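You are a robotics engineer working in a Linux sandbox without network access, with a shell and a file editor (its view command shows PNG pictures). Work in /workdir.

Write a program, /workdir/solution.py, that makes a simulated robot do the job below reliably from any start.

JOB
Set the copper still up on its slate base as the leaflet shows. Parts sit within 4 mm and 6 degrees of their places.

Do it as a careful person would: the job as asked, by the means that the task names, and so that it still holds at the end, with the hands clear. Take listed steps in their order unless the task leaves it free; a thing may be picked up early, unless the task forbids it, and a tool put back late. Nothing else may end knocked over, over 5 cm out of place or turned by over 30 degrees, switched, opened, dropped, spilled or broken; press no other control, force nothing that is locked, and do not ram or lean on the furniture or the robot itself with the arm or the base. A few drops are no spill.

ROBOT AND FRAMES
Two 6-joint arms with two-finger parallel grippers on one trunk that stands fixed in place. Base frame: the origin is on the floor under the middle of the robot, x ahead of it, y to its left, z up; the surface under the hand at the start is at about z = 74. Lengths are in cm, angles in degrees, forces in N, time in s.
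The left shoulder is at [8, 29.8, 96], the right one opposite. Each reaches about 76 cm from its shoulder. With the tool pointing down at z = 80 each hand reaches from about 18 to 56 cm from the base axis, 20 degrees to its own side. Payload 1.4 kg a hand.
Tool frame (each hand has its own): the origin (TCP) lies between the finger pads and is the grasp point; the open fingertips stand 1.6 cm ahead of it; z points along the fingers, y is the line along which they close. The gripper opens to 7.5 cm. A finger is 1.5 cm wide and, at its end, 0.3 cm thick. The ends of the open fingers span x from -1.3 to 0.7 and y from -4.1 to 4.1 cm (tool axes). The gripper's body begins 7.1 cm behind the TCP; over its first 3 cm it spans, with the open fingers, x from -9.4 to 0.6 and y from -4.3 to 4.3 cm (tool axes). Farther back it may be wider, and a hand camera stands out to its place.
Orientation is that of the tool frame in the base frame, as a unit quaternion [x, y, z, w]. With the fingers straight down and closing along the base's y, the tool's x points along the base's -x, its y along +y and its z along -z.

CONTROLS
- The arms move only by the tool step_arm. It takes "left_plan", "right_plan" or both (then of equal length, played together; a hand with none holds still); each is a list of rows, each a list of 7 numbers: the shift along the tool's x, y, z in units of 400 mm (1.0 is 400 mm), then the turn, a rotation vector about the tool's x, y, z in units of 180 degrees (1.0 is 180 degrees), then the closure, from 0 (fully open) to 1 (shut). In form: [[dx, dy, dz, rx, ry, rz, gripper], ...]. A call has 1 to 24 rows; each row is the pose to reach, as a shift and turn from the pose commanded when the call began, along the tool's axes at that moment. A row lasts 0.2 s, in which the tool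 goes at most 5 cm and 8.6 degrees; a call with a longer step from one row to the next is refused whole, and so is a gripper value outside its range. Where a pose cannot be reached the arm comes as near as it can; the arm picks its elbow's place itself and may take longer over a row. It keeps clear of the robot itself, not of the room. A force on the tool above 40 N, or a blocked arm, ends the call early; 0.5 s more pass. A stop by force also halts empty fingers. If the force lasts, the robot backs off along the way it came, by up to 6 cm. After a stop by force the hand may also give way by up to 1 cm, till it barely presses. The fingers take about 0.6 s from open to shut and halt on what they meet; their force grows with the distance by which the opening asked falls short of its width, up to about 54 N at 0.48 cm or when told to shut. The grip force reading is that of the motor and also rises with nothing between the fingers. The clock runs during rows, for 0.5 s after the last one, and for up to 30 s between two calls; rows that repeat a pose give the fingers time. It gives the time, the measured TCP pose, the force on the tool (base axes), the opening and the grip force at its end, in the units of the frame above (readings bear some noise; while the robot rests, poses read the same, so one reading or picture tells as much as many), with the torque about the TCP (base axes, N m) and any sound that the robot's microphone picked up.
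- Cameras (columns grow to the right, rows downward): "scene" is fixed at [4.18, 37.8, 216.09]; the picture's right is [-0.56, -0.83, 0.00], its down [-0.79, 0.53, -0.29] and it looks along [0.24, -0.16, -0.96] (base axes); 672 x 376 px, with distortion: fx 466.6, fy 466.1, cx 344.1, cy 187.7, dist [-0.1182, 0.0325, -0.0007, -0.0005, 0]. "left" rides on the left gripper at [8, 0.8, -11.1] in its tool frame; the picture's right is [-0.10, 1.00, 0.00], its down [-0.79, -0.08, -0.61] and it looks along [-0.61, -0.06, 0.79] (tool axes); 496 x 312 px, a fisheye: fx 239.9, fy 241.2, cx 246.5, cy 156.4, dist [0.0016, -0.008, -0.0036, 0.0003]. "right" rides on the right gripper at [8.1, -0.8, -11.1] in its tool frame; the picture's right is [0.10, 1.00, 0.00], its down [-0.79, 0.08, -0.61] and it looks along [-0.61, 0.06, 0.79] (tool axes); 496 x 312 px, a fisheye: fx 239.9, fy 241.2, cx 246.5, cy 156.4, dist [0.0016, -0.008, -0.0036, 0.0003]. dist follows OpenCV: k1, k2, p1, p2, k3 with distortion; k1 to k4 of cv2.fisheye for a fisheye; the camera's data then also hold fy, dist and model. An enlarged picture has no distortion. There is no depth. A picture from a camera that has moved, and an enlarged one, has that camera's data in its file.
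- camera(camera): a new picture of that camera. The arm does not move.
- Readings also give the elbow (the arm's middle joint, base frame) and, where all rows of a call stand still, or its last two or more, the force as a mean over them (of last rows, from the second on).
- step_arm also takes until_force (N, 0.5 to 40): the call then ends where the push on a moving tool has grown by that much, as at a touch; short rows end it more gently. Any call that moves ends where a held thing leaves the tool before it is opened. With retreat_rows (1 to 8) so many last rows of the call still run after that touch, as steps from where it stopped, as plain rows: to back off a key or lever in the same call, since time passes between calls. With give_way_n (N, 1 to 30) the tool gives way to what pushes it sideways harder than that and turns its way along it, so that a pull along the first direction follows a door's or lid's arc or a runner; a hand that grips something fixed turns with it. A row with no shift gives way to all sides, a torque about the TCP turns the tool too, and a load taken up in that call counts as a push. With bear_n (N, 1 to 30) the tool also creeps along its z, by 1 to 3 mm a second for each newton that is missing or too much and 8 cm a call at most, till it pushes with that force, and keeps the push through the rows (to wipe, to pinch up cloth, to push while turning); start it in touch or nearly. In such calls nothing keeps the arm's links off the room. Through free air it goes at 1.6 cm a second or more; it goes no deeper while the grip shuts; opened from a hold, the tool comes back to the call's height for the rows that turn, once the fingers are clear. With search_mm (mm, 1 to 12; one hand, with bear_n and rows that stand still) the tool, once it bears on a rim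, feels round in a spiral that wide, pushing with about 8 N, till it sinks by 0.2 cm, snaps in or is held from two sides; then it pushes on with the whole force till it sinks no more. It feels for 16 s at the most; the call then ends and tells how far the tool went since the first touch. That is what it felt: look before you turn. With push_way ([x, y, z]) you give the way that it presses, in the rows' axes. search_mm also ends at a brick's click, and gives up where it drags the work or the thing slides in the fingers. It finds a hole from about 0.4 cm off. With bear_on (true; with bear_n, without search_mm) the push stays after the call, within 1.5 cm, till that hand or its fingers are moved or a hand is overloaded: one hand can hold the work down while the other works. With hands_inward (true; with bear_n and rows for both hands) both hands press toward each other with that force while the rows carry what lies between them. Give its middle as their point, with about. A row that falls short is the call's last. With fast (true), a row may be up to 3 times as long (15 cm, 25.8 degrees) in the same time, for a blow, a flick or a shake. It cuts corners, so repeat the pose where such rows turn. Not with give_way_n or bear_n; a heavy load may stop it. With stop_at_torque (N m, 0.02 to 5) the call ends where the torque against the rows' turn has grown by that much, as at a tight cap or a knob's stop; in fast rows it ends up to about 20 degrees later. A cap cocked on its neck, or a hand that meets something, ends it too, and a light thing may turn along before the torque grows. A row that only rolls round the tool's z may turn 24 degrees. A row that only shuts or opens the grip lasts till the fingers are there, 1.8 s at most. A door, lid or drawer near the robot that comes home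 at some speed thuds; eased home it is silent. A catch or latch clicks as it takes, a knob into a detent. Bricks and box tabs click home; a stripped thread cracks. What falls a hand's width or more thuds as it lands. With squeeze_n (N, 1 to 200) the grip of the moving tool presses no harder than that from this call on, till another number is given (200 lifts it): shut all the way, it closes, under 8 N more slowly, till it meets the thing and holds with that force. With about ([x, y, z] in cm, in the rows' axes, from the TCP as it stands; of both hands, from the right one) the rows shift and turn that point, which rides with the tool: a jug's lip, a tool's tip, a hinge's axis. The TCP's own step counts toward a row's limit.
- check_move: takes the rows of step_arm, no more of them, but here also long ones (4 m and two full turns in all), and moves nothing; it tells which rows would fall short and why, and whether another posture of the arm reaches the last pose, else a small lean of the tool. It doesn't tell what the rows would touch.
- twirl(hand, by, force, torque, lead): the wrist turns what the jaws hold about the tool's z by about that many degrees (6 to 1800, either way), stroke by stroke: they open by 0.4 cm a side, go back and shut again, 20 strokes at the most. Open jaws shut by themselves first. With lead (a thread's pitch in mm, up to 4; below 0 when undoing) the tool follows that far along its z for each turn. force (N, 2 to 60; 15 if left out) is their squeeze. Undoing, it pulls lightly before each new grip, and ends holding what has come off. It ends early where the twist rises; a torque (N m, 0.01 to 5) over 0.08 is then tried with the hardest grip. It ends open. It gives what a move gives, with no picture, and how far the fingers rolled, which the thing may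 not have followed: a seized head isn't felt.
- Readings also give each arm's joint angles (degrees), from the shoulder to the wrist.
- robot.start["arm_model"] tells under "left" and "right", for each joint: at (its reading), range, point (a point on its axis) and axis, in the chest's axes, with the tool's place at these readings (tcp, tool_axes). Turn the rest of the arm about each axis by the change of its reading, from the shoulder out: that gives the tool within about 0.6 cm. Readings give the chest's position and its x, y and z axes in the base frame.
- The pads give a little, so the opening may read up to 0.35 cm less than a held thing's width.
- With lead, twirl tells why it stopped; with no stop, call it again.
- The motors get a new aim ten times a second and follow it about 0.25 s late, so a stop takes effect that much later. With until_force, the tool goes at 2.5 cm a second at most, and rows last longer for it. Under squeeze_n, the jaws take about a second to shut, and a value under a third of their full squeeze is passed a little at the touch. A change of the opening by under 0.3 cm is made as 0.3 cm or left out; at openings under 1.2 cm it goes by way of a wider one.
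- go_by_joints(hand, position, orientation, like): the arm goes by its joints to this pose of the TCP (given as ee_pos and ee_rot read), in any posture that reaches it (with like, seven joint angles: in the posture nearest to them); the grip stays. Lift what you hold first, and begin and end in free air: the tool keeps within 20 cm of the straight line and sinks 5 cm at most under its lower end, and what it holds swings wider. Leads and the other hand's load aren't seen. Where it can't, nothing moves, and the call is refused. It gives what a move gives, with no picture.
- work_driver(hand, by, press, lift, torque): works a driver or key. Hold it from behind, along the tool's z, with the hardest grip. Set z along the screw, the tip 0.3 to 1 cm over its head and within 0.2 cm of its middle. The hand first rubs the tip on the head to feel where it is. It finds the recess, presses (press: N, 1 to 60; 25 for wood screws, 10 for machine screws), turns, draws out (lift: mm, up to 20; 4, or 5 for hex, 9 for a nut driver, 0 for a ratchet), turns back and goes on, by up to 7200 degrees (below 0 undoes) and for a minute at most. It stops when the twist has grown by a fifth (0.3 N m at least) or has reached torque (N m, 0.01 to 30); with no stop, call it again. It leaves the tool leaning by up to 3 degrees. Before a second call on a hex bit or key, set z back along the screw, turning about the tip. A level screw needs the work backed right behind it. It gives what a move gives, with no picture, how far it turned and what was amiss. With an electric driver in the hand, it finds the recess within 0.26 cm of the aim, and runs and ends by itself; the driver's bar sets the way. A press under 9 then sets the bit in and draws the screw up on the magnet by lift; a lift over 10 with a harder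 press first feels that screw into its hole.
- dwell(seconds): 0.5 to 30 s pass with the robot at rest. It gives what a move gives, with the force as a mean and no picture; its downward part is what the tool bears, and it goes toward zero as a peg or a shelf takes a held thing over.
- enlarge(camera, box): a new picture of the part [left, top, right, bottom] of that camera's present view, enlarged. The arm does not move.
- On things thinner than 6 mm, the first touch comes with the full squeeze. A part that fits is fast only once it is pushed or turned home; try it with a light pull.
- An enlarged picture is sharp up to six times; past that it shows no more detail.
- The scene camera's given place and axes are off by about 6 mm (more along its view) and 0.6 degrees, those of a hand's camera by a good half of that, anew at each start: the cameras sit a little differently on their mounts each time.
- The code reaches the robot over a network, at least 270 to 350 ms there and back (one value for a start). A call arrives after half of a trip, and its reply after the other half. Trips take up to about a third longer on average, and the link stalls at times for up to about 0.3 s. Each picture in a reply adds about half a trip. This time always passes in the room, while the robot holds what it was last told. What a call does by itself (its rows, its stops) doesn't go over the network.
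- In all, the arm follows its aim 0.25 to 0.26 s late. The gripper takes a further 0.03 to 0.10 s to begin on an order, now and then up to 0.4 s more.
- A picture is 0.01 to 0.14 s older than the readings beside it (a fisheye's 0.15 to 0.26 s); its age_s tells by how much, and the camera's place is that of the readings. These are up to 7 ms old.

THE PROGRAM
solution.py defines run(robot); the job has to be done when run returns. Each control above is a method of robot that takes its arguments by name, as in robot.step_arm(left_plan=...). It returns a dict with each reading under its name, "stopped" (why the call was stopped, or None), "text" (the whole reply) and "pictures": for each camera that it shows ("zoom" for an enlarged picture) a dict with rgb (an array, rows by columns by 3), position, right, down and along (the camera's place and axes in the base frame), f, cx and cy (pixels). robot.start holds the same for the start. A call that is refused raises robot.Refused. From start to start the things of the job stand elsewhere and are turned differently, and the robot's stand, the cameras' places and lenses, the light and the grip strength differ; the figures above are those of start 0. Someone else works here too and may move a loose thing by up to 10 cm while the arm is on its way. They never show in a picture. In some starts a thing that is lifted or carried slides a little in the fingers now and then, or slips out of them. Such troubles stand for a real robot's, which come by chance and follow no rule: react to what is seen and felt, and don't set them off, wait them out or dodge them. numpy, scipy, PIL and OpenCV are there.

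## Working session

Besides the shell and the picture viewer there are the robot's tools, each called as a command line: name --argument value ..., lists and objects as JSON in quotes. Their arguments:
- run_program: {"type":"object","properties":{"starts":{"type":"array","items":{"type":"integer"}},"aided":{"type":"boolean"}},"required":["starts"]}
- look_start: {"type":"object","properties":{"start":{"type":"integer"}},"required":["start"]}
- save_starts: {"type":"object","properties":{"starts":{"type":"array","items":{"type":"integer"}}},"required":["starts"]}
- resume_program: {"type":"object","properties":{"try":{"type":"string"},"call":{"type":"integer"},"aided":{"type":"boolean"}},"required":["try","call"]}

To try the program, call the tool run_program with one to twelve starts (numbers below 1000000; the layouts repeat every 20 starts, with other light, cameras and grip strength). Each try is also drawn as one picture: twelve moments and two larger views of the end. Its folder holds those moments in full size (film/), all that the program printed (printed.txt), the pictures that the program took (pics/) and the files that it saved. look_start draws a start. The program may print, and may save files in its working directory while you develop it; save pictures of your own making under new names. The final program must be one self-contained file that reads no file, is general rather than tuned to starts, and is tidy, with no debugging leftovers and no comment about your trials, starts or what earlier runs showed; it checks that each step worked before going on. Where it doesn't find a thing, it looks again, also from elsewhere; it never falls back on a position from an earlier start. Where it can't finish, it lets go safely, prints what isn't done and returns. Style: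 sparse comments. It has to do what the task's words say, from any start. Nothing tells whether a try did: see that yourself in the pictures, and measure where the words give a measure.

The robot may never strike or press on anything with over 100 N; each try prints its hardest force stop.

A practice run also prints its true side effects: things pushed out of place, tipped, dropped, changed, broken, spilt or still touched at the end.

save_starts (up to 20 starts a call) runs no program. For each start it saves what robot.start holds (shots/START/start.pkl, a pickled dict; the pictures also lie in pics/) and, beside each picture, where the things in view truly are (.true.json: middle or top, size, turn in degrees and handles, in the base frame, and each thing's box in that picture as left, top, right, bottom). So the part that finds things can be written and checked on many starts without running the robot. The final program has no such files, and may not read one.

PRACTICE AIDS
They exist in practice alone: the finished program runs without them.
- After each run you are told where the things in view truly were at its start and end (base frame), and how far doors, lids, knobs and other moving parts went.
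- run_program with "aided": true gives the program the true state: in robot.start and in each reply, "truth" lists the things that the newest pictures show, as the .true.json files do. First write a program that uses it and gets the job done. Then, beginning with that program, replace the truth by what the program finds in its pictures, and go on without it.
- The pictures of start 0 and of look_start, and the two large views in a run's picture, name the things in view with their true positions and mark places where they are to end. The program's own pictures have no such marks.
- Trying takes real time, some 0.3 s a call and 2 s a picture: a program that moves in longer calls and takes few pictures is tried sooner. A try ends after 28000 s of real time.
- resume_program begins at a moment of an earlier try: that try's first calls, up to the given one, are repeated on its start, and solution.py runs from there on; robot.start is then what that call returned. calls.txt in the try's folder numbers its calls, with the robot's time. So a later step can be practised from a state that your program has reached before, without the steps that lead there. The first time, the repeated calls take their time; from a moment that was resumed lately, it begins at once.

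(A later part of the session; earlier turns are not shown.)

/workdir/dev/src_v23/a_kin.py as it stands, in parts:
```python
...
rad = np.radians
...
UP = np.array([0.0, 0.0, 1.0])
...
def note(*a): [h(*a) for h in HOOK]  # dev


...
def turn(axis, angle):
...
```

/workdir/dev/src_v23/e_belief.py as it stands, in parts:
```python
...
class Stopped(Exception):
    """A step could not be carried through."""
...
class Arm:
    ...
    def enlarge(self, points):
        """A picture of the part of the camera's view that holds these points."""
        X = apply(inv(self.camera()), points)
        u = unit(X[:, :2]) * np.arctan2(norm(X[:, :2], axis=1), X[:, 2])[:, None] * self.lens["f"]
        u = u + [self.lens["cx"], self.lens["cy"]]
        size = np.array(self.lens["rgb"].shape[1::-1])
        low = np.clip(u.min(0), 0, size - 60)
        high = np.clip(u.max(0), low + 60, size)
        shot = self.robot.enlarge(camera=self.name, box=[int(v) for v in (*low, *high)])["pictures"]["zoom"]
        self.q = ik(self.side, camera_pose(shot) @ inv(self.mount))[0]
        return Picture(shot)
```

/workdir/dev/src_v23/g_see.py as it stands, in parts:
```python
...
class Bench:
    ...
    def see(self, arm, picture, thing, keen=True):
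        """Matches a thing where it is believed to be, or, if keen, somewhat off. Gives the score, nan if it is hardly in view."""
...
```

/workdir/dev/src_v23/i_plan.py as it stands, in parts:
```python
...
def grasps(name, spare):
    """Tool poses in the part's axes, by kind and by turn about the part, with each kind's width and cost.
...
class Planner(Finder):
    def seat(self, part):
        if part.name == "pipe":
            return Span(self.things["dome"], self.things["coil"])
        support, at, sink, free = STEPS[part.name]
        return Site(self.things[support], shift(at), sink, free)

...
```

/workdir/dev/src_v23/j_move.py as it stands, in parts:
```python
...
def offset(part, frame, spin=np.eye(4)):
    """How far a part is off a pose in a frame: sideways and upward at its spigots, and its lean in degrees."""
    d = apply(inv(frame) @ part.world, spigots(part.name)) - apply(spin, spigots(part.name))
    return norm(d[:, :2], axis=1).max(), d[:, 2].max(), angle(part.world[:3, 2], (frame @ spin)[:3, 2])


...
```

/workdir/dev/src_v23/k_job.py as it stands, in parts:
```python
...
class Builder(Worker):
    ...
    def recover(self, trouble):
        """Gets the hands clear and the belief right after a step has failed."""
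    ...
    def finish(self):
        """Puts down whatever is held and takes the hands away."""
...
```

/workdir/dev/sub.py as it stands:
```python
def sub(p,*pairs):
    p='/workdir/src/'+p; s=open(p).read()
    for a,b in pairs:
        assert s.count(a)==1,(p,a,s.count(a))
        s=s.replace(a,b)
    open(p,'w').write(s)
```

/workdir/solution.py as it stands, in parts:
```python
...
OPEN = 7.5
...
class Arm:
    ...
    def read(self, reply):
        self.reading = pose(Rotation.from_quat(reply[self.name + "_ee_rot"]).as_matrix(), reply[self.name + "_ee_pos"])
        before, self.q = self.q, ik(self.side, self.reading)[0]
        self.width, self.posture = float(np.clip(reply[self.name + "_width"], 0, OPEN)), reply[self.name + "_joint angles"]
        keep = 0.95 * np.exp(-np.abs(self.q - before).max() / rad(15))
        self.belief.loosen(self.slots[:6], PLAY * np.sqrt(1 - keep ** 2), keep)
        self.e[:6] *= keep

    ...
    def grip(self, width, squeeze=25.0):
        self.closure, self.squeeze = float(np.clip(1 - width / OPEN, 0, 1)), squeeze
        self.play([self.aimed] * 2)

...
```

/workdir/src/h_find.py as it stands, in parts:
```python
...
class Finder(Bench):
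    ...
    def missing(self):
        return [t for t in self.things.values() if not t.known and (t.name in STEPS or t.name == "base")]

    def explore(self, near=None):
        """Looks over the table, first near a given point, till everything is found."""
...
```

```bash
cd /workdir; sed -n 1700,2174p solution.py
```

```text
        onward = np.array([(self.efforts(part, still) + value).min() for still, _ in pairs])
        tables = np.array([[self.efforts(part, site, True).min(-1, keepdims=True) for site in pair] for pair in pairs])
        for _ in range(3):
            costs = onward[:, None] + [0, 3 * part.shape.radius]
            value = (tables + costs[..., None, None, None]).min((0, 1)) + own + 10
            onward = np.minimum(onward, (tables[:, 0] + value).min((1, 2, 3)))
        return value, list(zip(sum(pairs, []), costs.ravel()))


# ---------------------------------------------------------------- taking up and putting down

class Lost(Stopped):
    """A thing isn't where it was."""

    def __init__(self, thing):
        super().__init__(f"the {thing.name} is not where it was")
        self.thing = thing


class Blocked(Stopped):
    """A part can't be got at as things stand."""


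def offset(part, frame, spin=np.eye(4)):
    """How far a part is off a pose in a frame: sideways and upward at its spigots, and its lean in degrees."""
    d = apply(inv(frame) @ part.world, spigots(part.name)) - apply(spin, spigots(part.name))
    return norm(d[:, :2], axis=1).max(), d[:, 2].max(), angle(part.world[:3, 2], (frame @ spin)[:3, 2])


def likeness(tools, turns):
    """How many of some turns each tool pose is close to."""
    return sum(np.exp(-((tools[..., :3, :3] - R) ** 2).sum((-1, -2)) / 0.25) for R in turns)


class Worker(Planner):
    def below(self, site):
        """What a site rests on, from the table up."""
        things = [site.beside, site.support]
        for thing in things:
            if thing and thing.name in self.seated and self.seat(thing).support not in things:
                things.append(self.seat(thing).support)
        return [thing for thing in self.things.values() if thing in things]

    def watch(self, arm, part, site=None, margin=1.0):
        """Looks at a part together with the place where it is to be."""
        support = site and site.support
        middles = [part.middle, *(apply(site.world, spigots(part.name)) if site else [])]
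        points = np.vstack([apply(part.world, part.shape.corners), *[ball(p, 3.5) for p in middles]])
        points = np.vstack([ball(p, margin) for p in points[::5]])
        for _ in range(2):
            seen = [self.regard(eye, eye.enlarge(points), [part, support, site and site.beside], middles[-1])
                    for eye in (arm, self.other(arm)) if eye is arm or eye.onlooking]
            found = any(s[part] > SEEN for s in seen) or (part.holder and np.isnan(seen[0][part]))
            if found and not (support and support.doubted and seen[0].get(support, 1) < GONE):
                return
        raise Lost(support if found else part)

    def look_on(self, arm, site):
        """Brings the other hand to where its camera sees the site from the side."""
        other, target = self.other(arm), apply(site.world, spigots(arm.load.name)).mean(0) + 2 * UP
        if not (other.load or other.onlooking):
            with suppress(Stopped):
                other.grip(OPEN)
                self.travel(other, self.vantage(other, target, 31, 22, unit(target - arm.camera()[:3, 3])))
                other.onlooking = True

    def retreat(self, arm, part, tool, width):
        """The way out for the open hand: as nearly upward as the part allows."""
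        ways, cloud = unit(way_out(tool) - np.outer([0, 0.5, 1.5, 9], tool[:3, 2])), apply(part.world, part.shape.skin)
        clear = [clearance(shift(np.outer([1, 2, 3, 4.5], way)) @ tool, arm.side, opening(width), cloud).min() for way in ways]
        return ways[np.argmax(np.minimum(clear, 0.15))]

    def take(self, arm, part, site, G, width):
        """Steers the open fingers round a thing and shuts them on it."""
        self.make_room(arm)
        arm.grip(opening(width))
        self.tried.append((part, (part.world @ G)[:3, :3]))
        lengths = rise(part.name, part.world, part.world @ G) + np.arange(0, 9, 1.5)
        outs = shift(np.outer(lengths, self.retreat(arm, part, part.world @ G, width)))
        out = outs[np.argmax(self.room(arm).arm_crowding(arm, arm.solve(outs @ part.world @ G)[0], self.body(arm)) < HIT)]
        self.travel(arm, arm.solve(out @ part.world @ G)[0], settle=True)
        part.loosen(doubt(0.2, 0.5, 0.1, 0.02))
        self.watch(arm, part, site, 3.0)
        arm.learn()
        if norm(gap(arm.tool(), out @ part.world @ G)[3:]) > 0.7:
            arm.glide(out @ part.world @ G)
            self.watch(arm, part, site)
            arm.learn()
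        for _ in range(4):
            arm.glide(part.world @ G)
            self.watch(arm, part, site)
            arm.learn()
            if norm(gap(arm.tool(), part.world @ G)[3:]) < 0.2:
                break
        arm.grip(min(width + 0.8, OPEN))
        arm.grip(0)
        if abs(arm.width + 0.1 - width) > 0.5:
            arm.grip(opening(width))
            arm.glide(out @ arm.tool())
            raise Lost(part)
        part.pass_to(arm)
        part.loosen(np.r_[rad([2, 2, 2]), 0.1, 0.15, 0.1])
        self.seated.discard(part.name)
        self.sites.pop(part.name, None)
        arm.span, arm.failures = width, []

    def lift(self, arm, part, G, width):
        here = self.origin(part)
        self.take(arm, part, here, G, width)
        arm.glide(arm.over(arm.tool(), here.free + 4.5))

    def release(self, arm):
        part = arm.load
        part.pass_to(None)
        part.loosen(doubt(0.05, 3, 0.3, 0.01) if part.name == "base" else doubt(1.5, 1.5, 0.08, 0.15))
        arm.grip(min(arm.span + 0.6, OPEN))
        arm.grip(opening(arm.span))
        arm.glide(shift(self.retreat(arm, part, arm.tool(), arm.span) * rise(part.name, part.world, arm.tool())) @ arm.tool())
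        self.withdraw(arm)

    def hover(self, arm, site, spin, height, tolerance):
        """Steers the held part to this height over its site."""
        part = arm.load
        for _ in range(5):
            arm.glide(site.world @ shift(height * UP) @ spin @ inv(part.T))
            part.loosen(0.05 * SLIDE)
            self.watch(arm, part, site)
            arm.learn()
            aside, above, lean = offset(part, site.world, spin)
            if aside < tolerance and lean < 1.5 and abs(above - height) < 0.35:
                return

    def lower(self, arm, site, spin):
        """Lets the held part down into its site, and gives up where it catches or slips off."""
        part, frame = arm.load, site.world
        seated, depth = frame @ spin @ inv(part.T), max(site.sink - 0.55, 0.1)
        while True:
            arm.glide(shift(depth * frame[:3, 2]) @ seated, 0.25)
            part.loosen(0.2 * SLIDE)
            self.watch(arm, part)
            aside, above, lean = offset(part, frame, spin)
            if site.support and (aside > 0.5 or above > depth + 0.65):
                return False
            if above < 0.25 or depth < -0.6:
                return above < 0.25 or not site.support
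            depth = max(depth - 2.5, 0.1) if depth > 0.4 and above < min(depth + 0.3, site.sink - 0.3) else depth - 0.3

    def place(self, arm, site, spin):
        part = arm.load
        self.make_room(arm)
        self.travel(arm, arm.solve(arm.over(site.world @ spin @ inv(part.T), site.free + 4.5))[0], settle=True)
        if site.beside:
            self.look_on(arm, site)
        part.loosen(0.5 * SLIDE)
        self.watch(arm, part, site, 2.5)
        arm.learn()
        for height in np.arange(site.free + 1.0, site.sink + 0.9, -2.5):
            self.hover(arm, site, spin, height, 0.25)
        aside = np.eye(4)
        for miss in range(4):
            self.hover(arm, site, aside @ spin, site.sink + 0.55, 0.13 if site.support else 0.5)
            if self.lower(arm, site, aside @ spin):
                break
            aside = shift(-0.1 * unit(apply(inv(site.world), part.world[:3, 3]) * [1, 1, 0]) + self.rng.normal(0, [0.04, 0.04, 0]))
            arm.glide(shift((site.sink + 0.7 - offset(part, site.world, spin)[1]) * UP) @ arm.tool())
            self.jostled(site, afresh=miss == 1)
            self.look_on(arm, site)
        else:
            raise Stopped(f"the {part.name} would not go in")
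        self.sites[part.name] = site
        self.release(arm)
        self.jostled(site)
        self.watch(arm, part, site)

    def jostled(self, site, afresh=False):
        """Allows for a shift of what is under a site; afresh, forgets what was seen of the seated parts there."""
        for thing in self.below(site):
            thing.loosen(doubt(0.1, 0.2, 0.01 if thing.name == "base" else 0.04, 0.005))
            if afresh and thing.name in self.seated:
                thing.loosen(doubt(5, 1, 1, 0.5))
                self.pin(thing)

    def pin(self, part):
        """Takes a part to be right in its seat."""
        seat = self.seat(part)
        if not seat.beside:
            self.belief.tie(part, seat.support, seat.T @ spin_of(inv(seat.world) @ part.world), doubt(0.3, 90, 0.1, 0.03))

    def lay_down(self, arm):
        """Lets a held part go just over a free spot, however it hangs."""
        part, points = arm.load, self.body(arm)
        held = np.array([pose(arm.tool()[:3, :3], np.zeros(3)), aim(0, 0.6)])
        held[:, 2, 3] = 0.5 - apply(held, points)[..., 2].min(1)
        tools = np.array([spot.world @ TURNS[:, None] @ held for spot in self.spots(part, 6)]).reshape(-1, 4, 4)
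        if not len(tools):
            raise Stopped("no free spot")
        q, room = arm.solve(tools)
        fall = apply(tools @ part.T, part.shape.corners)[..., 2].min(1) - TABLE
        cost = self.room(arm).arm_crowding(arm, q, points) + HIT * (room < 5) + 6 * np.exp(-room.clip(0) / 7) + 2 * fall
        goal = tools[(cost + 2 * (np.arange(len(cost)) % 2)).argmin()]
        self.travel(arm, arm.solve(shift(4 * UP) @ goal)[0])
        arm.glide(goal)
        self.release(arm)

    def choose(self, part, onward, options=None):
        """The cheapest way to take up a part, given each grasp's onward cost: cost, arm, grasp and its width."""
        G, width = options or grasps(part.name, False)[:2]
        cost = np.array([self.effort(arm, part, self.origin(part), G, width[:, None]) for arm in self.arms]) + onward
        cost = cost + 4 * likeness(part.world @ G, [R for thing, R in self.tried if thing is part])
        k, kind, around = np.unravel_index(cost.argmin(), cost.shape)
        return cost.min(), self.arms[k], G[kind, around], width[kind]

    def origin(self, part):
        site = self.sites.get(part.name)
        if site and site.support:
            return Site(site.support, inv(site.support.world) @ part.world, site.sink, site.free)
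        return Site(None, part.world)

    def transfer(self, part, goals, spare=False):
        """Brings a part to one of the goals, or to a station on the way; with a spare grasp, to another pose on the table."""
        value, options = self.plan(part, goals)
        if spare:
            value, options = self.detour(part, value)
        if not part.holder:
            cost, arm, G, width = self.choose(part, value, grasps(part.name, spare)[:2])
            if not np.isfinite(cost):
                raise Blocked(f"no grasp will do for the {part.name}")
            self.lift(arm, part, G, width)
            self.watch(arm, part)
        arm = part.holder
        spins = TURNS[:1] if part.name == "pipe" else TURNS
        askew = ASKEW * (np.arange(len(spins)) % 12 > 0) * ("tripod" in part.name)
        G = spins @ inv(part.T)
        cost = np.array([self.effort(arm, part, site, G, arm.span, True) + onward + askew + 6 * likeness(site.world @ G, arm.failures)
                         for site, onward in options])
        if not np.isfinite(cost.min()) or len(arm.failures) > 4:
            self.lay_down(arm)
            raise Lost(part)
        k, spin = np.unravel_index(cost.argmin(), cost.shape)
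        site, spin = options[k][0], spins[spin]
        if spare:
            site, spin = Site(None, shift(site.T[:3, 3])), pose(site.T[:3, :3], np.zeros(3)) @ spin
        self.place(arm, site, spin)
        return site in goals


# ---------------------------------------------------------------- the job

FACES = TURNS @ (shift([-1, 0, 2.2]) @ aim(0, rad(68)) @ turn(2, rad([90, -90])) @ shift(-UP))[:, None], np.full(2, 0.7), np.zeros(2)


class Builder(Worker):
    def inspect(self, thing):
        """Looks at a thing from up to three sides. Tells whether it is where it is believed to be."""
        for elevation in (35, 55, 20):
            arm = min(self.arms, key=lambda a: norm(thing.middle[:2] - [6, 30 * a.side]) + 25 * bool(a.load))
            try:
                self.make_room(arm)
                self.travel(arm, self.vantage(arm, thing.middle, 20 + 1.5 * thing.shape.radius, elevation))
            except Stopped:
                continue
            picture = arm.enlarge(ball(thing.middle, thing.shape.radius + 7))
            if self.regard(arm, picture, [thing], thing.middle)[thing] > SEEN:
                return True
        return False

    def sits(self, part):
        aside, above, lean = offset(part, self.seat(part).world)
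        return part.known and not part.holder and aside < 0.4 and abs(above) < 0.32 and lean < 5

    def settled(self, part):
        """Tells whether a part that was put down is in its seat; one that seems a little off gets another look."""
        seat = self.seat(part)
        if part.name not in self.sites or offset(part, seat.world)[0] > 1.5:
            return False
        if not self.sits(part):
            for thing in filter(None, (part, seat.beside)):
                thing.loosen(doubt(1, 1, 0.15, 0.15))
            self.inspect(part)
        return self.sits(part)

    def refind(self, thing):
        """Finds a thing anew, and with it whatever it carried."""
        gone = [t for t in self.things.values() if t is thing or (t.name in self.seated and thing in self.below(self.seat(t)))]
        for t in gone:
            t.known = False
            self.seated.discard(t.name)
            self.sites.pop(t.name, None)
        for arm in self.arms:
            self.withdraw(arm)
            if not arm.load:
                arm.grip(OPEN)
        for _ in range(3):
            self.explore(thing.middle * [1, 1, 0] + TABLE * UP)
            if not thing.known or self.inspect(thing):
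                return
            thing.known = False

    def recover(self, trouble):
        """Gets the hands clear and the belief right after a step has failed."""
        lost = getattr(trouble, "thing", None)
        for arm in self.arms:
            part = arm.load
            if part:
                arm.grip(0)
            if part and part.name == "base":
                self.release(arm)
            elif part and arm.width < min(0.5, arm.span - 0.6):
                part.pass_to(None)
                lost, seat = part, self.seat(part)
                if seat.support.name in self.seated | {"base"} and offset(part, seat.world)[0] < 1:
                    part.put(seat.world @ spin_of(inv(seat.world) @ part.world), doubt(3, 3, 0.2, 0.2))
                    self.sites[part.name] = seat
            elif part:
                arm.failures.append(arm.tool()[:3, :3])
            self.withdraw(arm)
        if lost and lost.holder:
            self.relock(lost.holder)
        elif lost and not ((lost.name not in STEPS or self.origin(lost).support) and self.inspect(lost)):
            self.refind(lost)
        elif lost and lost.name in self.seated and not self.sits(lost):
            self.seated.discard(lost.name)

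    def bring(self, part, goals):
        for _ in range(3):
            if self.transfer(part, goals):
                return

    def make_way(self, part):
        """Moves the loose part that is most in the way of taking this one to its seat."""
        seat, G = self.seat(part), grasps(part.name, False)[0]
        others = [t for t in self.things.values() if self.loose(t) and t is not part and t.name != "pipe"]
        near = sorted(others, key=lambda t: min(norm(t.middle - part.middle), norm(t.middle - seat.world[:3, 3])))
        for self.ignored in [[t] for t in near[:5]] + [near[:k] for k in (2, 3, 5)]:
            if np.isfinite(self.choose(part, self.plan(part, [seat])[0])[0]):
                blockers, self.ignored = self.ignored, []
                for blocker in blockers:
                    self.bring(blocker, self.stations(blocker, [part.middle, seat.world[:3, 3]]))
                return True
        self.ignored = []
        return False

    def shunt(self, part):
        """Lays a part down anew, so that it can be taken in a way that suits its seat."""
        with suppress(Blocked):
            self.transfer(part, [self.seat(part)], spare=True)
            return True

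    def fetch(self, part, G, width, own, thickness=None):
        """Takes a part with any of these grasps, and lays it down in the open."""
        cost, arm, G, width = self.choose(part, own[:, None], (G, width))
        if np.isfinite(cost):
            self.lift(arm, part, G, thickness or width)
            self.lay_down(arm)
            self.refind(part)
        return np.isfinite(cost)

    def unblock(self, part):
        """Tries other means on a part for which no grasp will do. A pinch by its faces reaches a far thermometer."""
        if upright(part) and (self.make_way(part) or (part.name == "thermometer" and self.fetch(part, *FACES, 1.2))):
            return True
        if self.shunt(part) or (not upright(part) and self.make_way(part)):
            return True
        return any(self.fetch(part, *grasps(part.name, spare)) for spare in (False, True))

    def exposed(self, thing):
        """Whether a part could be put right without taking another off."""
        later = [self.things[name] for name in list(STEPS)[list(STEPS).index(thing.name) + 1:] if name in self.seated]
        return self.loose(thing) or not (thing.holder or any(norm((t.middle - thing.middle)[:2]) < 7 for t in later))

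    def draw_near(self):
        """Slides the base toward the robot by one of its rings, if a tower would stand at the end of the arms' reach."""
        base = self.things["base"]
        slack = self.slack(base.T)
        if slack > 20:
            return
        G, width, own = grasps("base", False)
        here, room, best = self.origin(base), self.room(None, (base,)), (slack + 2, None)
        for heading in rad([180, 160, 200, 140, 220]):
            for length in np.arange(1.5, 10, 1.5):
                T = shift([length * np.cos(heading), length * np.sin(heading), 0]) @ base.T
                if room.crowding(apply(shift(2.4 * UP) @ T, base.shape.skin) * [1, 1, 0] + (TABLE + 2.4) * UP) > 1:
                    break
                slack = self.slack(T)
                best = max(best, (min(slack, 26) - 0.6 * length, T), key=lambda b: b[0])
                if slack > 26:
                    break
        if best[1] is None:
            return
        cost, arm, G, width = self.choose(base, self.efforts(base, Site(None, best[1])) + own[:, None])
        if not np.isfinite(cost):
            return
        self.take(arm, base, here, G, width)
        way, command = best[1][:3, 3] - here.world[:3, 3], arm.tool(arm.aimed)
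        for _ in range(3):
            left = (best[1][:3, 3] - base.world[:3, 3]) @ unit(way)
            if left < 0.7:
                break
            command = shift(left * unit(way)) @ command
            arm.glide(command)
            base.loosen(np.r_[rad([3, 3, 3]), 0.4, 0.4, 0.4])
            self.watch(arm, base)
        arm.glide(arm.tool())
        self.release(arm)
        base.put(shift(base.T[:3, 3] * [1, 1, 0] + TABLE * UP) @ spin_of(base.T), doubt(0.1, 4, 0.7, 0.03))
        self.watch(arm, base)

    def step(self, part):
        """One go at seating a part."""
        for arm in self.arms:
            if arm.load and arm.load is not part:
                self.bring(arm.load, self.stations(arm.load))
        for thing in map(self.things.get, STEPS):
            if thing.doubted and self.exposed(thing) and not part.holder and not self.inspect(thing):
                raise Lost(thing)
        if not (part.name in self.sites and self.sits(part)):
            self.transfer(part, [self.seat(part)])
        if self.settled(part):
            self.pin(part)
            self.seated.add(part.name)

    def build(self):
        for arm in self.arms:
            self.park(arm)
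            for _ in range(3):
                if self.gauge(arm):
                    break
                self.travel(arm, self.vantage(arm, np.array([45, 35 * arm.side, TABLE]), 35, 60))
        self.explore()
        tries = dict.fromkeys(STEPS, 0)
        while len(self.seated) < len(STEPS):
            part = self.things[next(name for name in STEPS if name not in self.seated)]
            tries[part.name] += 1
            if tries[part.name] > 14:
                raise Stopped(f"the {part.name} would not be seated")
            if self.missing():
                raise Stopped("not found: " + ", ".join(t.name for t in self.missing()))
            try:
                try:
                    if not self.seated and not part.holder:
                        self.draw_near()
                    self.step(part)
                except Blocked:
                    if not self.unblock(part):
                        tries[part.name] += 3
                        raise Lost(part)
            except Stopped as trouble:
                self.recover(trouble)

    def finish(self):
        """Puts down whatever is held and takes the hands away."""
        for arm in self.arms:
            with suppress(Stopped):
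                if arm.load:
                    self.bring(arm.load, self.stations(arm.load) + self.spots(arm.load, 6))
            for _ in range(3):
                with suppress(Stopped):
                    self.withdraw(arm)
                    if arm.load:
                        self.lay_down(arm)
            with suppress(Stopped):
                if arm.load:
                    self.release(arm)
                self.park(arm)


def run(robot):
    builder = Builder(robot)
    try:
        builder.build()
    except Stopped as trouble:
        print(f"Stopped: {trouble}")
    builder.finish()
    left = [name for name in STEPS if name not in builder.seated]
    print("Not in place: " + ", ".join(left) if left else "The still is set up.")
```

```bash
cd /workdir; python3 -m pyflakes solution.py 2>&1 | head; python3 - <<'E'
import ast,re,collections
src=open('solution.py').read()
t=ast.parse(src)
names=collections.Counter()
for n in ast.walk(t):
    if isinstance(n,ast.Name) and isinstance(n.ctx,ast.Load): names[n.id]+=1
    if isinstance(n,ast.Attribute) and isinstance(n.ctx,ast.Load): names[n.attr]+=1
for n in ast.walk(t):
    if isinstance(n,(ast.FunctionDef,ast.ClassDef)) and not names[n.name] and not n.name.startswith('__'): print('unused def',n.name)
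    if isinstance(n,ast.Name) and isinstance(n.ctx,ast.Store) and not names[n.id]: print('unused name',n.id,n.lineno)
    if isinstance(n,ast.Attribute) and isinstance(n.ctx,ast.Store) and not names[n.attr]: print('unused attr',n.attr,n.lineno)
    if isinstance(n,(ast.Import,ast.ImportFrom)):
        for a in n.names:
            if not names[a.asname or a.name]: print('unused import',a.name)
# per-function unused locals/args
for f in ast.walk(t):
    if isinstance(f,ast.FunctionDef):
        loads={n.id for n in ast.walk(f) if isinstance(n,ast.Name) and isinstance(n.ctx,ast.Load)}
        stores={n.id for n in ast.walk(f) if isinstance(n,ast.Name) and isinstance(n.ctx,ast.Store)}|{a.arg for a in f.args.args}
        u=stores-loads-{'_','self'}
        if u: print(f.name,f.lineno,u)
print(max(map(len,src.splitlines())), sum(len(l)>140 for l in src.splitlines()))
E
grep -n "# dev" src/*.py | cut -c1-220; head -5 src/g_see.py; grep -n '#' solution.py | cut -c1-160
```

```text
python3.13: No module named pyflakes
unused def run
unused name _ 672
unused name _ 1688
unused name _ 1702
unused name _ 1749
unused name _ 1788
unused name _ 1823
unused name _ 1992
unused name _ 2024
unused name _ 2094
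unused name _ 320
unused name _ 1234
unused name _ 1290
unused name _ 1635
unused name _ 2124
unused name _ 2155
unused name _ 1512
unused name _ 1662
unused name _ 1662
unused name _ 1700
lower 1832 {'lean'}
make_way 2028 {'G'}
154 4
src/a_kin.py:16:HOOK = []  # dev
src/a_kin.py:17:def note(*a): [h(*a) for h in HOOK]  # dev
src/b_solids.py:1:from a_kin import *  # dev
src/c_match.py:1:from b_solids import *  # dev
src/d_parts.py:1:from c_match import *  # dev
src/e_belief.py:1:from d_parts import *  # dev
src/f_room.py:1:from e_belief import *  # dev
src/g_see.py:1:from f_room import *  # dev
src/g_see.py:135:        note("gauge", arm.name, match.score)  # dev
src/g_see.py:145:        first = match.score  # dev
src/g_see.py:153:        note("see", thing.name, first, match.score, match.count)  # dev
src/g_see.py:168:        note("relock", part.name, score)  # dev
src/g_see.py:180:        note("looked", self, arm)  # dev
src/h_find.py:1:from g_see import *  # dev
src/h_find.py:231:            note("sighted", thing.name, str(round(angle(best.world[:3, 2], UP))) + "~" * (best.play is ADRIFT), best.merit, rival, best.shown, close, best.middle)  # dev
src/h_find.py:264:        note("looked", self, arm)  # dev
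src/h_find.py:307:            note("flipped")  # dev
src/i_plan.py:1:from h_find import *  # dev
src/j_move.py:1:from i_plan import *  # dev
src/j_move.py:69:        note("pick", part.name, arm.name, G)  # dev
src/j_move.py:88:            note("approach", gap(arm.tool(), part.world @ G))  # dev
src/j_move.py:93:        note("closed", arm.width, width)  # dev
src/j_move.py:127:            note("hover", height, aside, above, lean)  # dev
src/j_move.py:140:            note("lower", depth, aside, above, lean)  # dev
src/j_move.py:149:        note("place", part.name, arm.name, site)  # dev
src/j_move.py:226:            note("plan", part.name, cost)  # dev
src/k_job.py:1:from j_move import *  # dev
src/k_job.py:26:        note("placed", part.name, aside, above, lean)  # dev
src/k_job.py:59:        note("trouble", str(trouble))  # dev
src/k_job.py:68:                note("dropped", part.name)  # dev
src/k_job.py:98:                    note("blocker", blocker.name)  # dev
src/k_job.py:136:        note("slack", slack)  # dev
src/k_job.py:159:            note("pull", left)  # dev
from f_room import *  # dev


SLIDE = np.array([rad(1), rad(6), rad(1), 0.3, 0.03, 0.3])
SEEN, GONE = 0.38, 0.15
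18:# ---------------------------------------------------------------- poses (4 x 4, cm)
77:# ---------------------------------------------------------------- arm kinematics
124:# ---------------------------------------------------------------- solids
125:# outline() lists points on the edges seen from an eye, each as place, tangent and outward direction.
126:# hits() tells which of the rays from P to P + D pass through the solid. skin() lists points on it.
287:# ---------------------------------------------------------------- matching shapes to pictures
288:# Poses here are in the camera's axes; blockers are (shape, pose) pairs that may stand in front.
428:# ---------------------------------------------------------------- the kit
429:# Each part's origin is the middle of its foot.
500:# Mean and spread of log(red / green), log(blue / green) and log(green), taken against the table's.
521:# The turns (degrees) to try for things that don't look the same all round.
525:# Spots that are lighter than those opposite: the base's labels, and the wood across from the block's wide hole.
529:# In the leaflet's order: what a part sits on, where on that, how far it sinks in from the first touch,
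530:# and how far above its seat it is free to move sideways.
550:# Heights at which a part can be pinched, each with its width there and a reluctance.
568:# Heights and widths at which a fallen part can be pinched to shift it or turn it over.
586:# How far from its axis a fallen part can be pinched from end to end.
590:# ---------------------------------------------------------------- the hand, in the tool's axes
623:# ---------------------------------------------------------------- what is known, and how well
624:# One Kalman filter holds the errors of both arms and the poses of all things.
730:# ---------------------------------------------------------------- arms
733:ERRORS = np.r_[PLAY, rad([1.5, 3, 3, 3, 3, 3]),     # play and zero offset of each joint
734:               rad([1, 1, 1]), 0.5, 0.5, 0.5,       # the hand's twist in the arm's plane
735:               0.6, 0.6, 0.6, rad([1, 1]),          # the shoulder's place, sag with reach
736:               rad([0.4, 0.4, 0.4]), 0.25, 0.25, 0.7]  # the camera on its mount
895:# ---------------------------------------------------------------- keeping clear
1179:# ---------------------------------------------------------------- finding things
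1180:# Colour proposes poses on the table; the outline decides among them.
1183:LEG = 17  # degrees; one edge of a tripod's leg is easily taken for the other
1484:# ---------------------------------------------------------------- choosing grasps
1709:# ---------------------------------------------------------------- taking up and putting down
1946:# ---------------------------------------------------------------- the job
```

```bash
cd /workdir/dev; cp -r ../src src_v24; python3 - <<'E'
from sub import sub
sub('g_see.py',
 ('''from f_room import *  # dev


SLIDE =''','''from f_room import *  # dev


# ---------------------------------------------------------------- looking

SLIDE ='''))
E
grep -n "seen = {thing" -B2 -A4 ../src/g_see.py; grep -n "def lower" -A16 ../src/j_move.py; grep -n "def make_way" -A4 ../src/k_job.py; awk 'length>140{print FILENAME": "FNR": "$0}' ../src/*.py; cat sub.py; grep -n '"looked"' *.py | head
```

```text
179-        around = [t for t in self.things.values() if t.known and t.name != "leaflet" and (t in main or distance(t) < within)]
180-        around.sort(key=lambda t: (not t.holder, t.name == "base", distance(t)))
181:        seen = {thing: self.see(arm, picture, thing, thing in main and thing.name != "base") for thing in around}
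182-        note("looked", self, arm)  # dev
183-        return seen
131:    def lower(self, arm, site, spin):
132-        """Lets the held part down into its site, and gives up where it catches or slips off."""
133-        part, frame = arm.load, site.world
134-        seated, depth = frame @ spin @ inv(part.T), max(site.sink - 0.55, 0.1)
135-        while True:
136-            arm.glide(shift(depth * frame[:3, 2]) @ seated, 0.25)
137-            part.loosen(0.2 * SLIDE)
138-            self.watch(arm, part)
139-            aside, above, lean = offset(part, frame, spin)
140-            note("lower", depth, aside, above, lean)  # dev
141-            if site.support and (aside > 0.5 or above > depth + 0.65):
142-                return False
143-            if above < 0.25 or depth < -0.6:
144-                return above < 0.25 or not site.support
145-            depth = max(depth - 2.5, 0.1) if depth > 0.4 and above < min(depth + 0.3, site.sink - 0.3) else depth - 0.3
146-
147-    def place(self, arm, site, spin):
89:    def make_way(self, part):
90-        """Moves the loose part that is most in the way of taking this one to its seat."""
91-        seat, G = self.seat(part), grasps(part.name, False)[0]
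92-        others = [t for t in self.things.values() if self.loose(t) and t is not part and t.name != "pipe"]
93-        near = sorted(others, key=lambda t: min(norm(t.middle - part.middle), norm(t.middle - seat.world[:3, 3])))
../src/b_solids.py: 36:         keep = np.where(front == 1, m[:, 0] * n[:, 1] > m[:, 1] * n[:, 0], (front == 2) & ((m * n).sum(1) < np.where(n[:, 0] < 0, 0.8, 0.755)))
../src/d_parts.py: 170: FINGER_EDGE = np.array([[.63, 1.5, -3], [.6, .76, -1.15], [.61, .26, 1.56], [.53, 0, 1.6], [-.53, 0, 1.52], [-1.71, 0, .21], [-3.45, 0, -2.5]])
../src/g_see.py: 85:         sight = np.column_stack([np.cos(heading), np.sin(heading), 0 * heading]) * np.cos(rad(steep))[:, None] - np.outer(np.sin(rad(steep)), UP)
../src/h_find.py: 159:         known = [(MADE_OF[t.name].split() + ["white", "steel"] * (t.name == "leaflet"), t.shape, back @ t.world) for t in self.things.values() if t.known]
../src/h_find.py: 231:             note("sighted", thing.name, str(round(angle(best.world[:3, 2], UP))) + "~" * (best.play is ADRIFT), best.merit, rival, best.shown, close, best.middle)  # dev
def sub(p,*pairs):
    p='/workdir/src/'+p; s=open(p).read()
    for a,b in pairs:
        assert s.count(a)==1,(p,a,s.count(a))
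        s=s.replace(a,b)
    open(p,'w').write(s)
```

```bash
cd /workdir/dev; python3 - <<'E'
from sub import sub
sub('g_see.py',
 ('''        seen = {thing: self.see(arm, picture, thing, thing in main and thing.name != "base") for thing in around}
        note("looked", self, arm)  # dev
        return seen
''','''        seen = {thing: self.see(arm, picture, thing, thing in main and thing.name != "base") for thing in around}; note("looked", self, arm); return seen  # dev
        return {thing: self.see(arm, picture, thing, thing in main and thing.name != "base") for thing in around}
'''),
 ('''        sight = np.column_stack([np.cos(heading), np.sin(heading), 0 * heading]) * np.cos(rad(steep))[:, None] - np.outer(np.sin(rad(steep)), UP)
''','''        sight = (turn(2, heading) @ turn(1, rad(steep)))[:, :3, 0]
'''))
sub('j_move.py',
 ('''            aside, above, lean = offset(part, frame, spin)
            note("lower", depth, aside, above, lean)  # dev
''','''            aside, above, _ = offset(part, frame, spin)
            note("lower", depth, aside, above, _)  # dev
'''))
sub('k_job.py',
 ('''        seat, G = self.seat(part), grasps(part.name, False)[0]
        others =''','''        seat = self.seat(part)
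        others ='''),
 ('''            except Stopped as trouble:
                self.recover(trouble)
''','''            except Stopped as trouble:
                with suppress(Stopped):
                    self.recover(trouble)
'''),
 ('''            if self.missing():
                raise Stopped("not found''','''            if self.missing() and not self.searched:
                self.explore()
            if self.missing():
                raise Stopped("not found''') if False else ('''    def finish(self):''','''    def finish(self):'''))
sub('b_solids.py',
 ('''        keep = np.where(front == 1, m[:, 0] * n[:, 1] > m[:, 1] * n[:, 0], (front == 2) & ((m * n).sum(1) < np.where(n[:, 0] < 0, 0.8, 0.755)))
''','''        sharp = (m * n).sum(1) < np.where(n[:, 0] < 0, 0.8, 0.755)
        keep = np.where(front == 1, m[:, 0] * n[:, 1] > m[:, 1] * n[:, 0], (front == 2) & sharp)
'''))
sub('d_parts.py',
 ('''[.53, 0, 1.6], [-.53, 0, 1.52], [-1.71, 0, .21], [-3.45, 0, -2.5]])''','''[.53, 0, 1.6],
                        [-.53, 0, 1.52], [-1.71, 0, .21], [-3.45, 0, -2.5]])'''))
sub('h_find.py',
 ('''t.shape, back @ t.world) for t in self.things.values() if t.known]
        hands''','''t.shape, back @ t.world)
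                 for t in self.things.values() if t.known]
        hands'''))
sub('e_belief.py',
 ('''        shot = self.robot.enlarge(camera=self.name, box=[int(v) for v in (*low, *high)])["pictures"]["zoom"]
''','''        try:
            shot = self.robot.enlarge(camera=self.name, box=[int(v) for v in (*low, *high)])["pictures"]["zoom"]
        except self.robot.Refused as refusal:
            raise Stopped(str(refusal)) from refusal
'''))
E
cd ../src; python3 - <<'E'
from a_kin import *
h=np.array([0.3,-1.0]); s=np.array([20.,70.])
print(np.column_stack([np.cos(h), np.sin(h), 0 * h]) * np.cos(rad(s))[:, None] - np.outer(np.sin(rad(s)), UP) - (turn(2, h) @ turn(1, rad(s)))[:, :3, 0])
E
cd ../dev; cat dry.sh; sed -n 1,60p dry*.py | head -90
```

```text
[[0. 0. 0.]
 [0. 0. 0.]]
cd /workdir/dev; (timeout 560 python3 fk8.py 0 1 2 3 4 5 6 7 8 9 > /tmp/o1 2>&1 &) ; timeout 560 python3 fk8.py 10 11 12 13 14 15 16 17 18 19 > /tmp/o2 2>&1; while pgrep -f fk8.py >/dev/null; do sleep 1; done; cat /tmp/o1 /tmp/o2 | grep -v "is set up" | sed -E 's/burne. bottl. funne.//; s/low t. tall . pot. bucke. steam.//; s/colum. baske. dome.//; s/\{.*\}//; s/ +[0-9]+s [0-9]+ [0-9]+ [0-9]+ slack [-0-9.]+ +//'| cut -c1-200sed: can't read dry*.py: No such file or directory
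```

```bash
cd /workdir/dev; python3 - <<'E'
from sub import sub
sub('k_job.py',
 ('''            if not arm.load:
                arm.grip(OPEN)
''','''            if not arm.load:
                with suppress(Stopped):
                    arm.grip(OPEN)
'''))
E
bash dry.sh; echo; ./build.sh k; cp ../solution.py final_v25.py; cp -r ../src src_v25
```

```text
0coilL  pipeR [1 140 40] thermR
1coilR  pipeL [1 134 33] thermL
2coilR  pipeL [1 109 33] thermR
3coilR  pipeR [1 102 33] thermR
4coilL  pipeL [1 74 33] thermR thermL
5coilR  pipeL [1 139 32] thermL
6baseR pull 1.5 pull -0.0  low tL low tR tall R potL potR buckeR steamL steamR coilR  pipeR [1 121 35] thermL thermR
7coilR  pipeL [1 113 31] thermR
8baseR pull 7.5 pull 0.0   coilR  pipeL [1 80 32] thermL
9coilR  pipeL [1 116 32] thermR
10coilR  pipeR [1 114 33] thermR thermL
11coilR  pipeL [1 80 32] thermL
12burneL bottlL blocker bucket buckeR funneR  coilL  pipeL [1 119 33] thermL
13coilR  pipeL [1 67 34] thermR
14steamR coilR  pipeL pipeR [1 117 32] thermR
15baseL pull 3.0 pull -0.0   coilR  pipeL [1 88 32] thermL
16coilR  pipeR [1 64 32] thermR thermL
17coilL  pipeL [1 31 34] thermR thermL
18coilL  pipeR [1 106 32] thermL
19coilR  pipeL [1 109 32] thermR thermL

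2183 /workdir/solution.py
```

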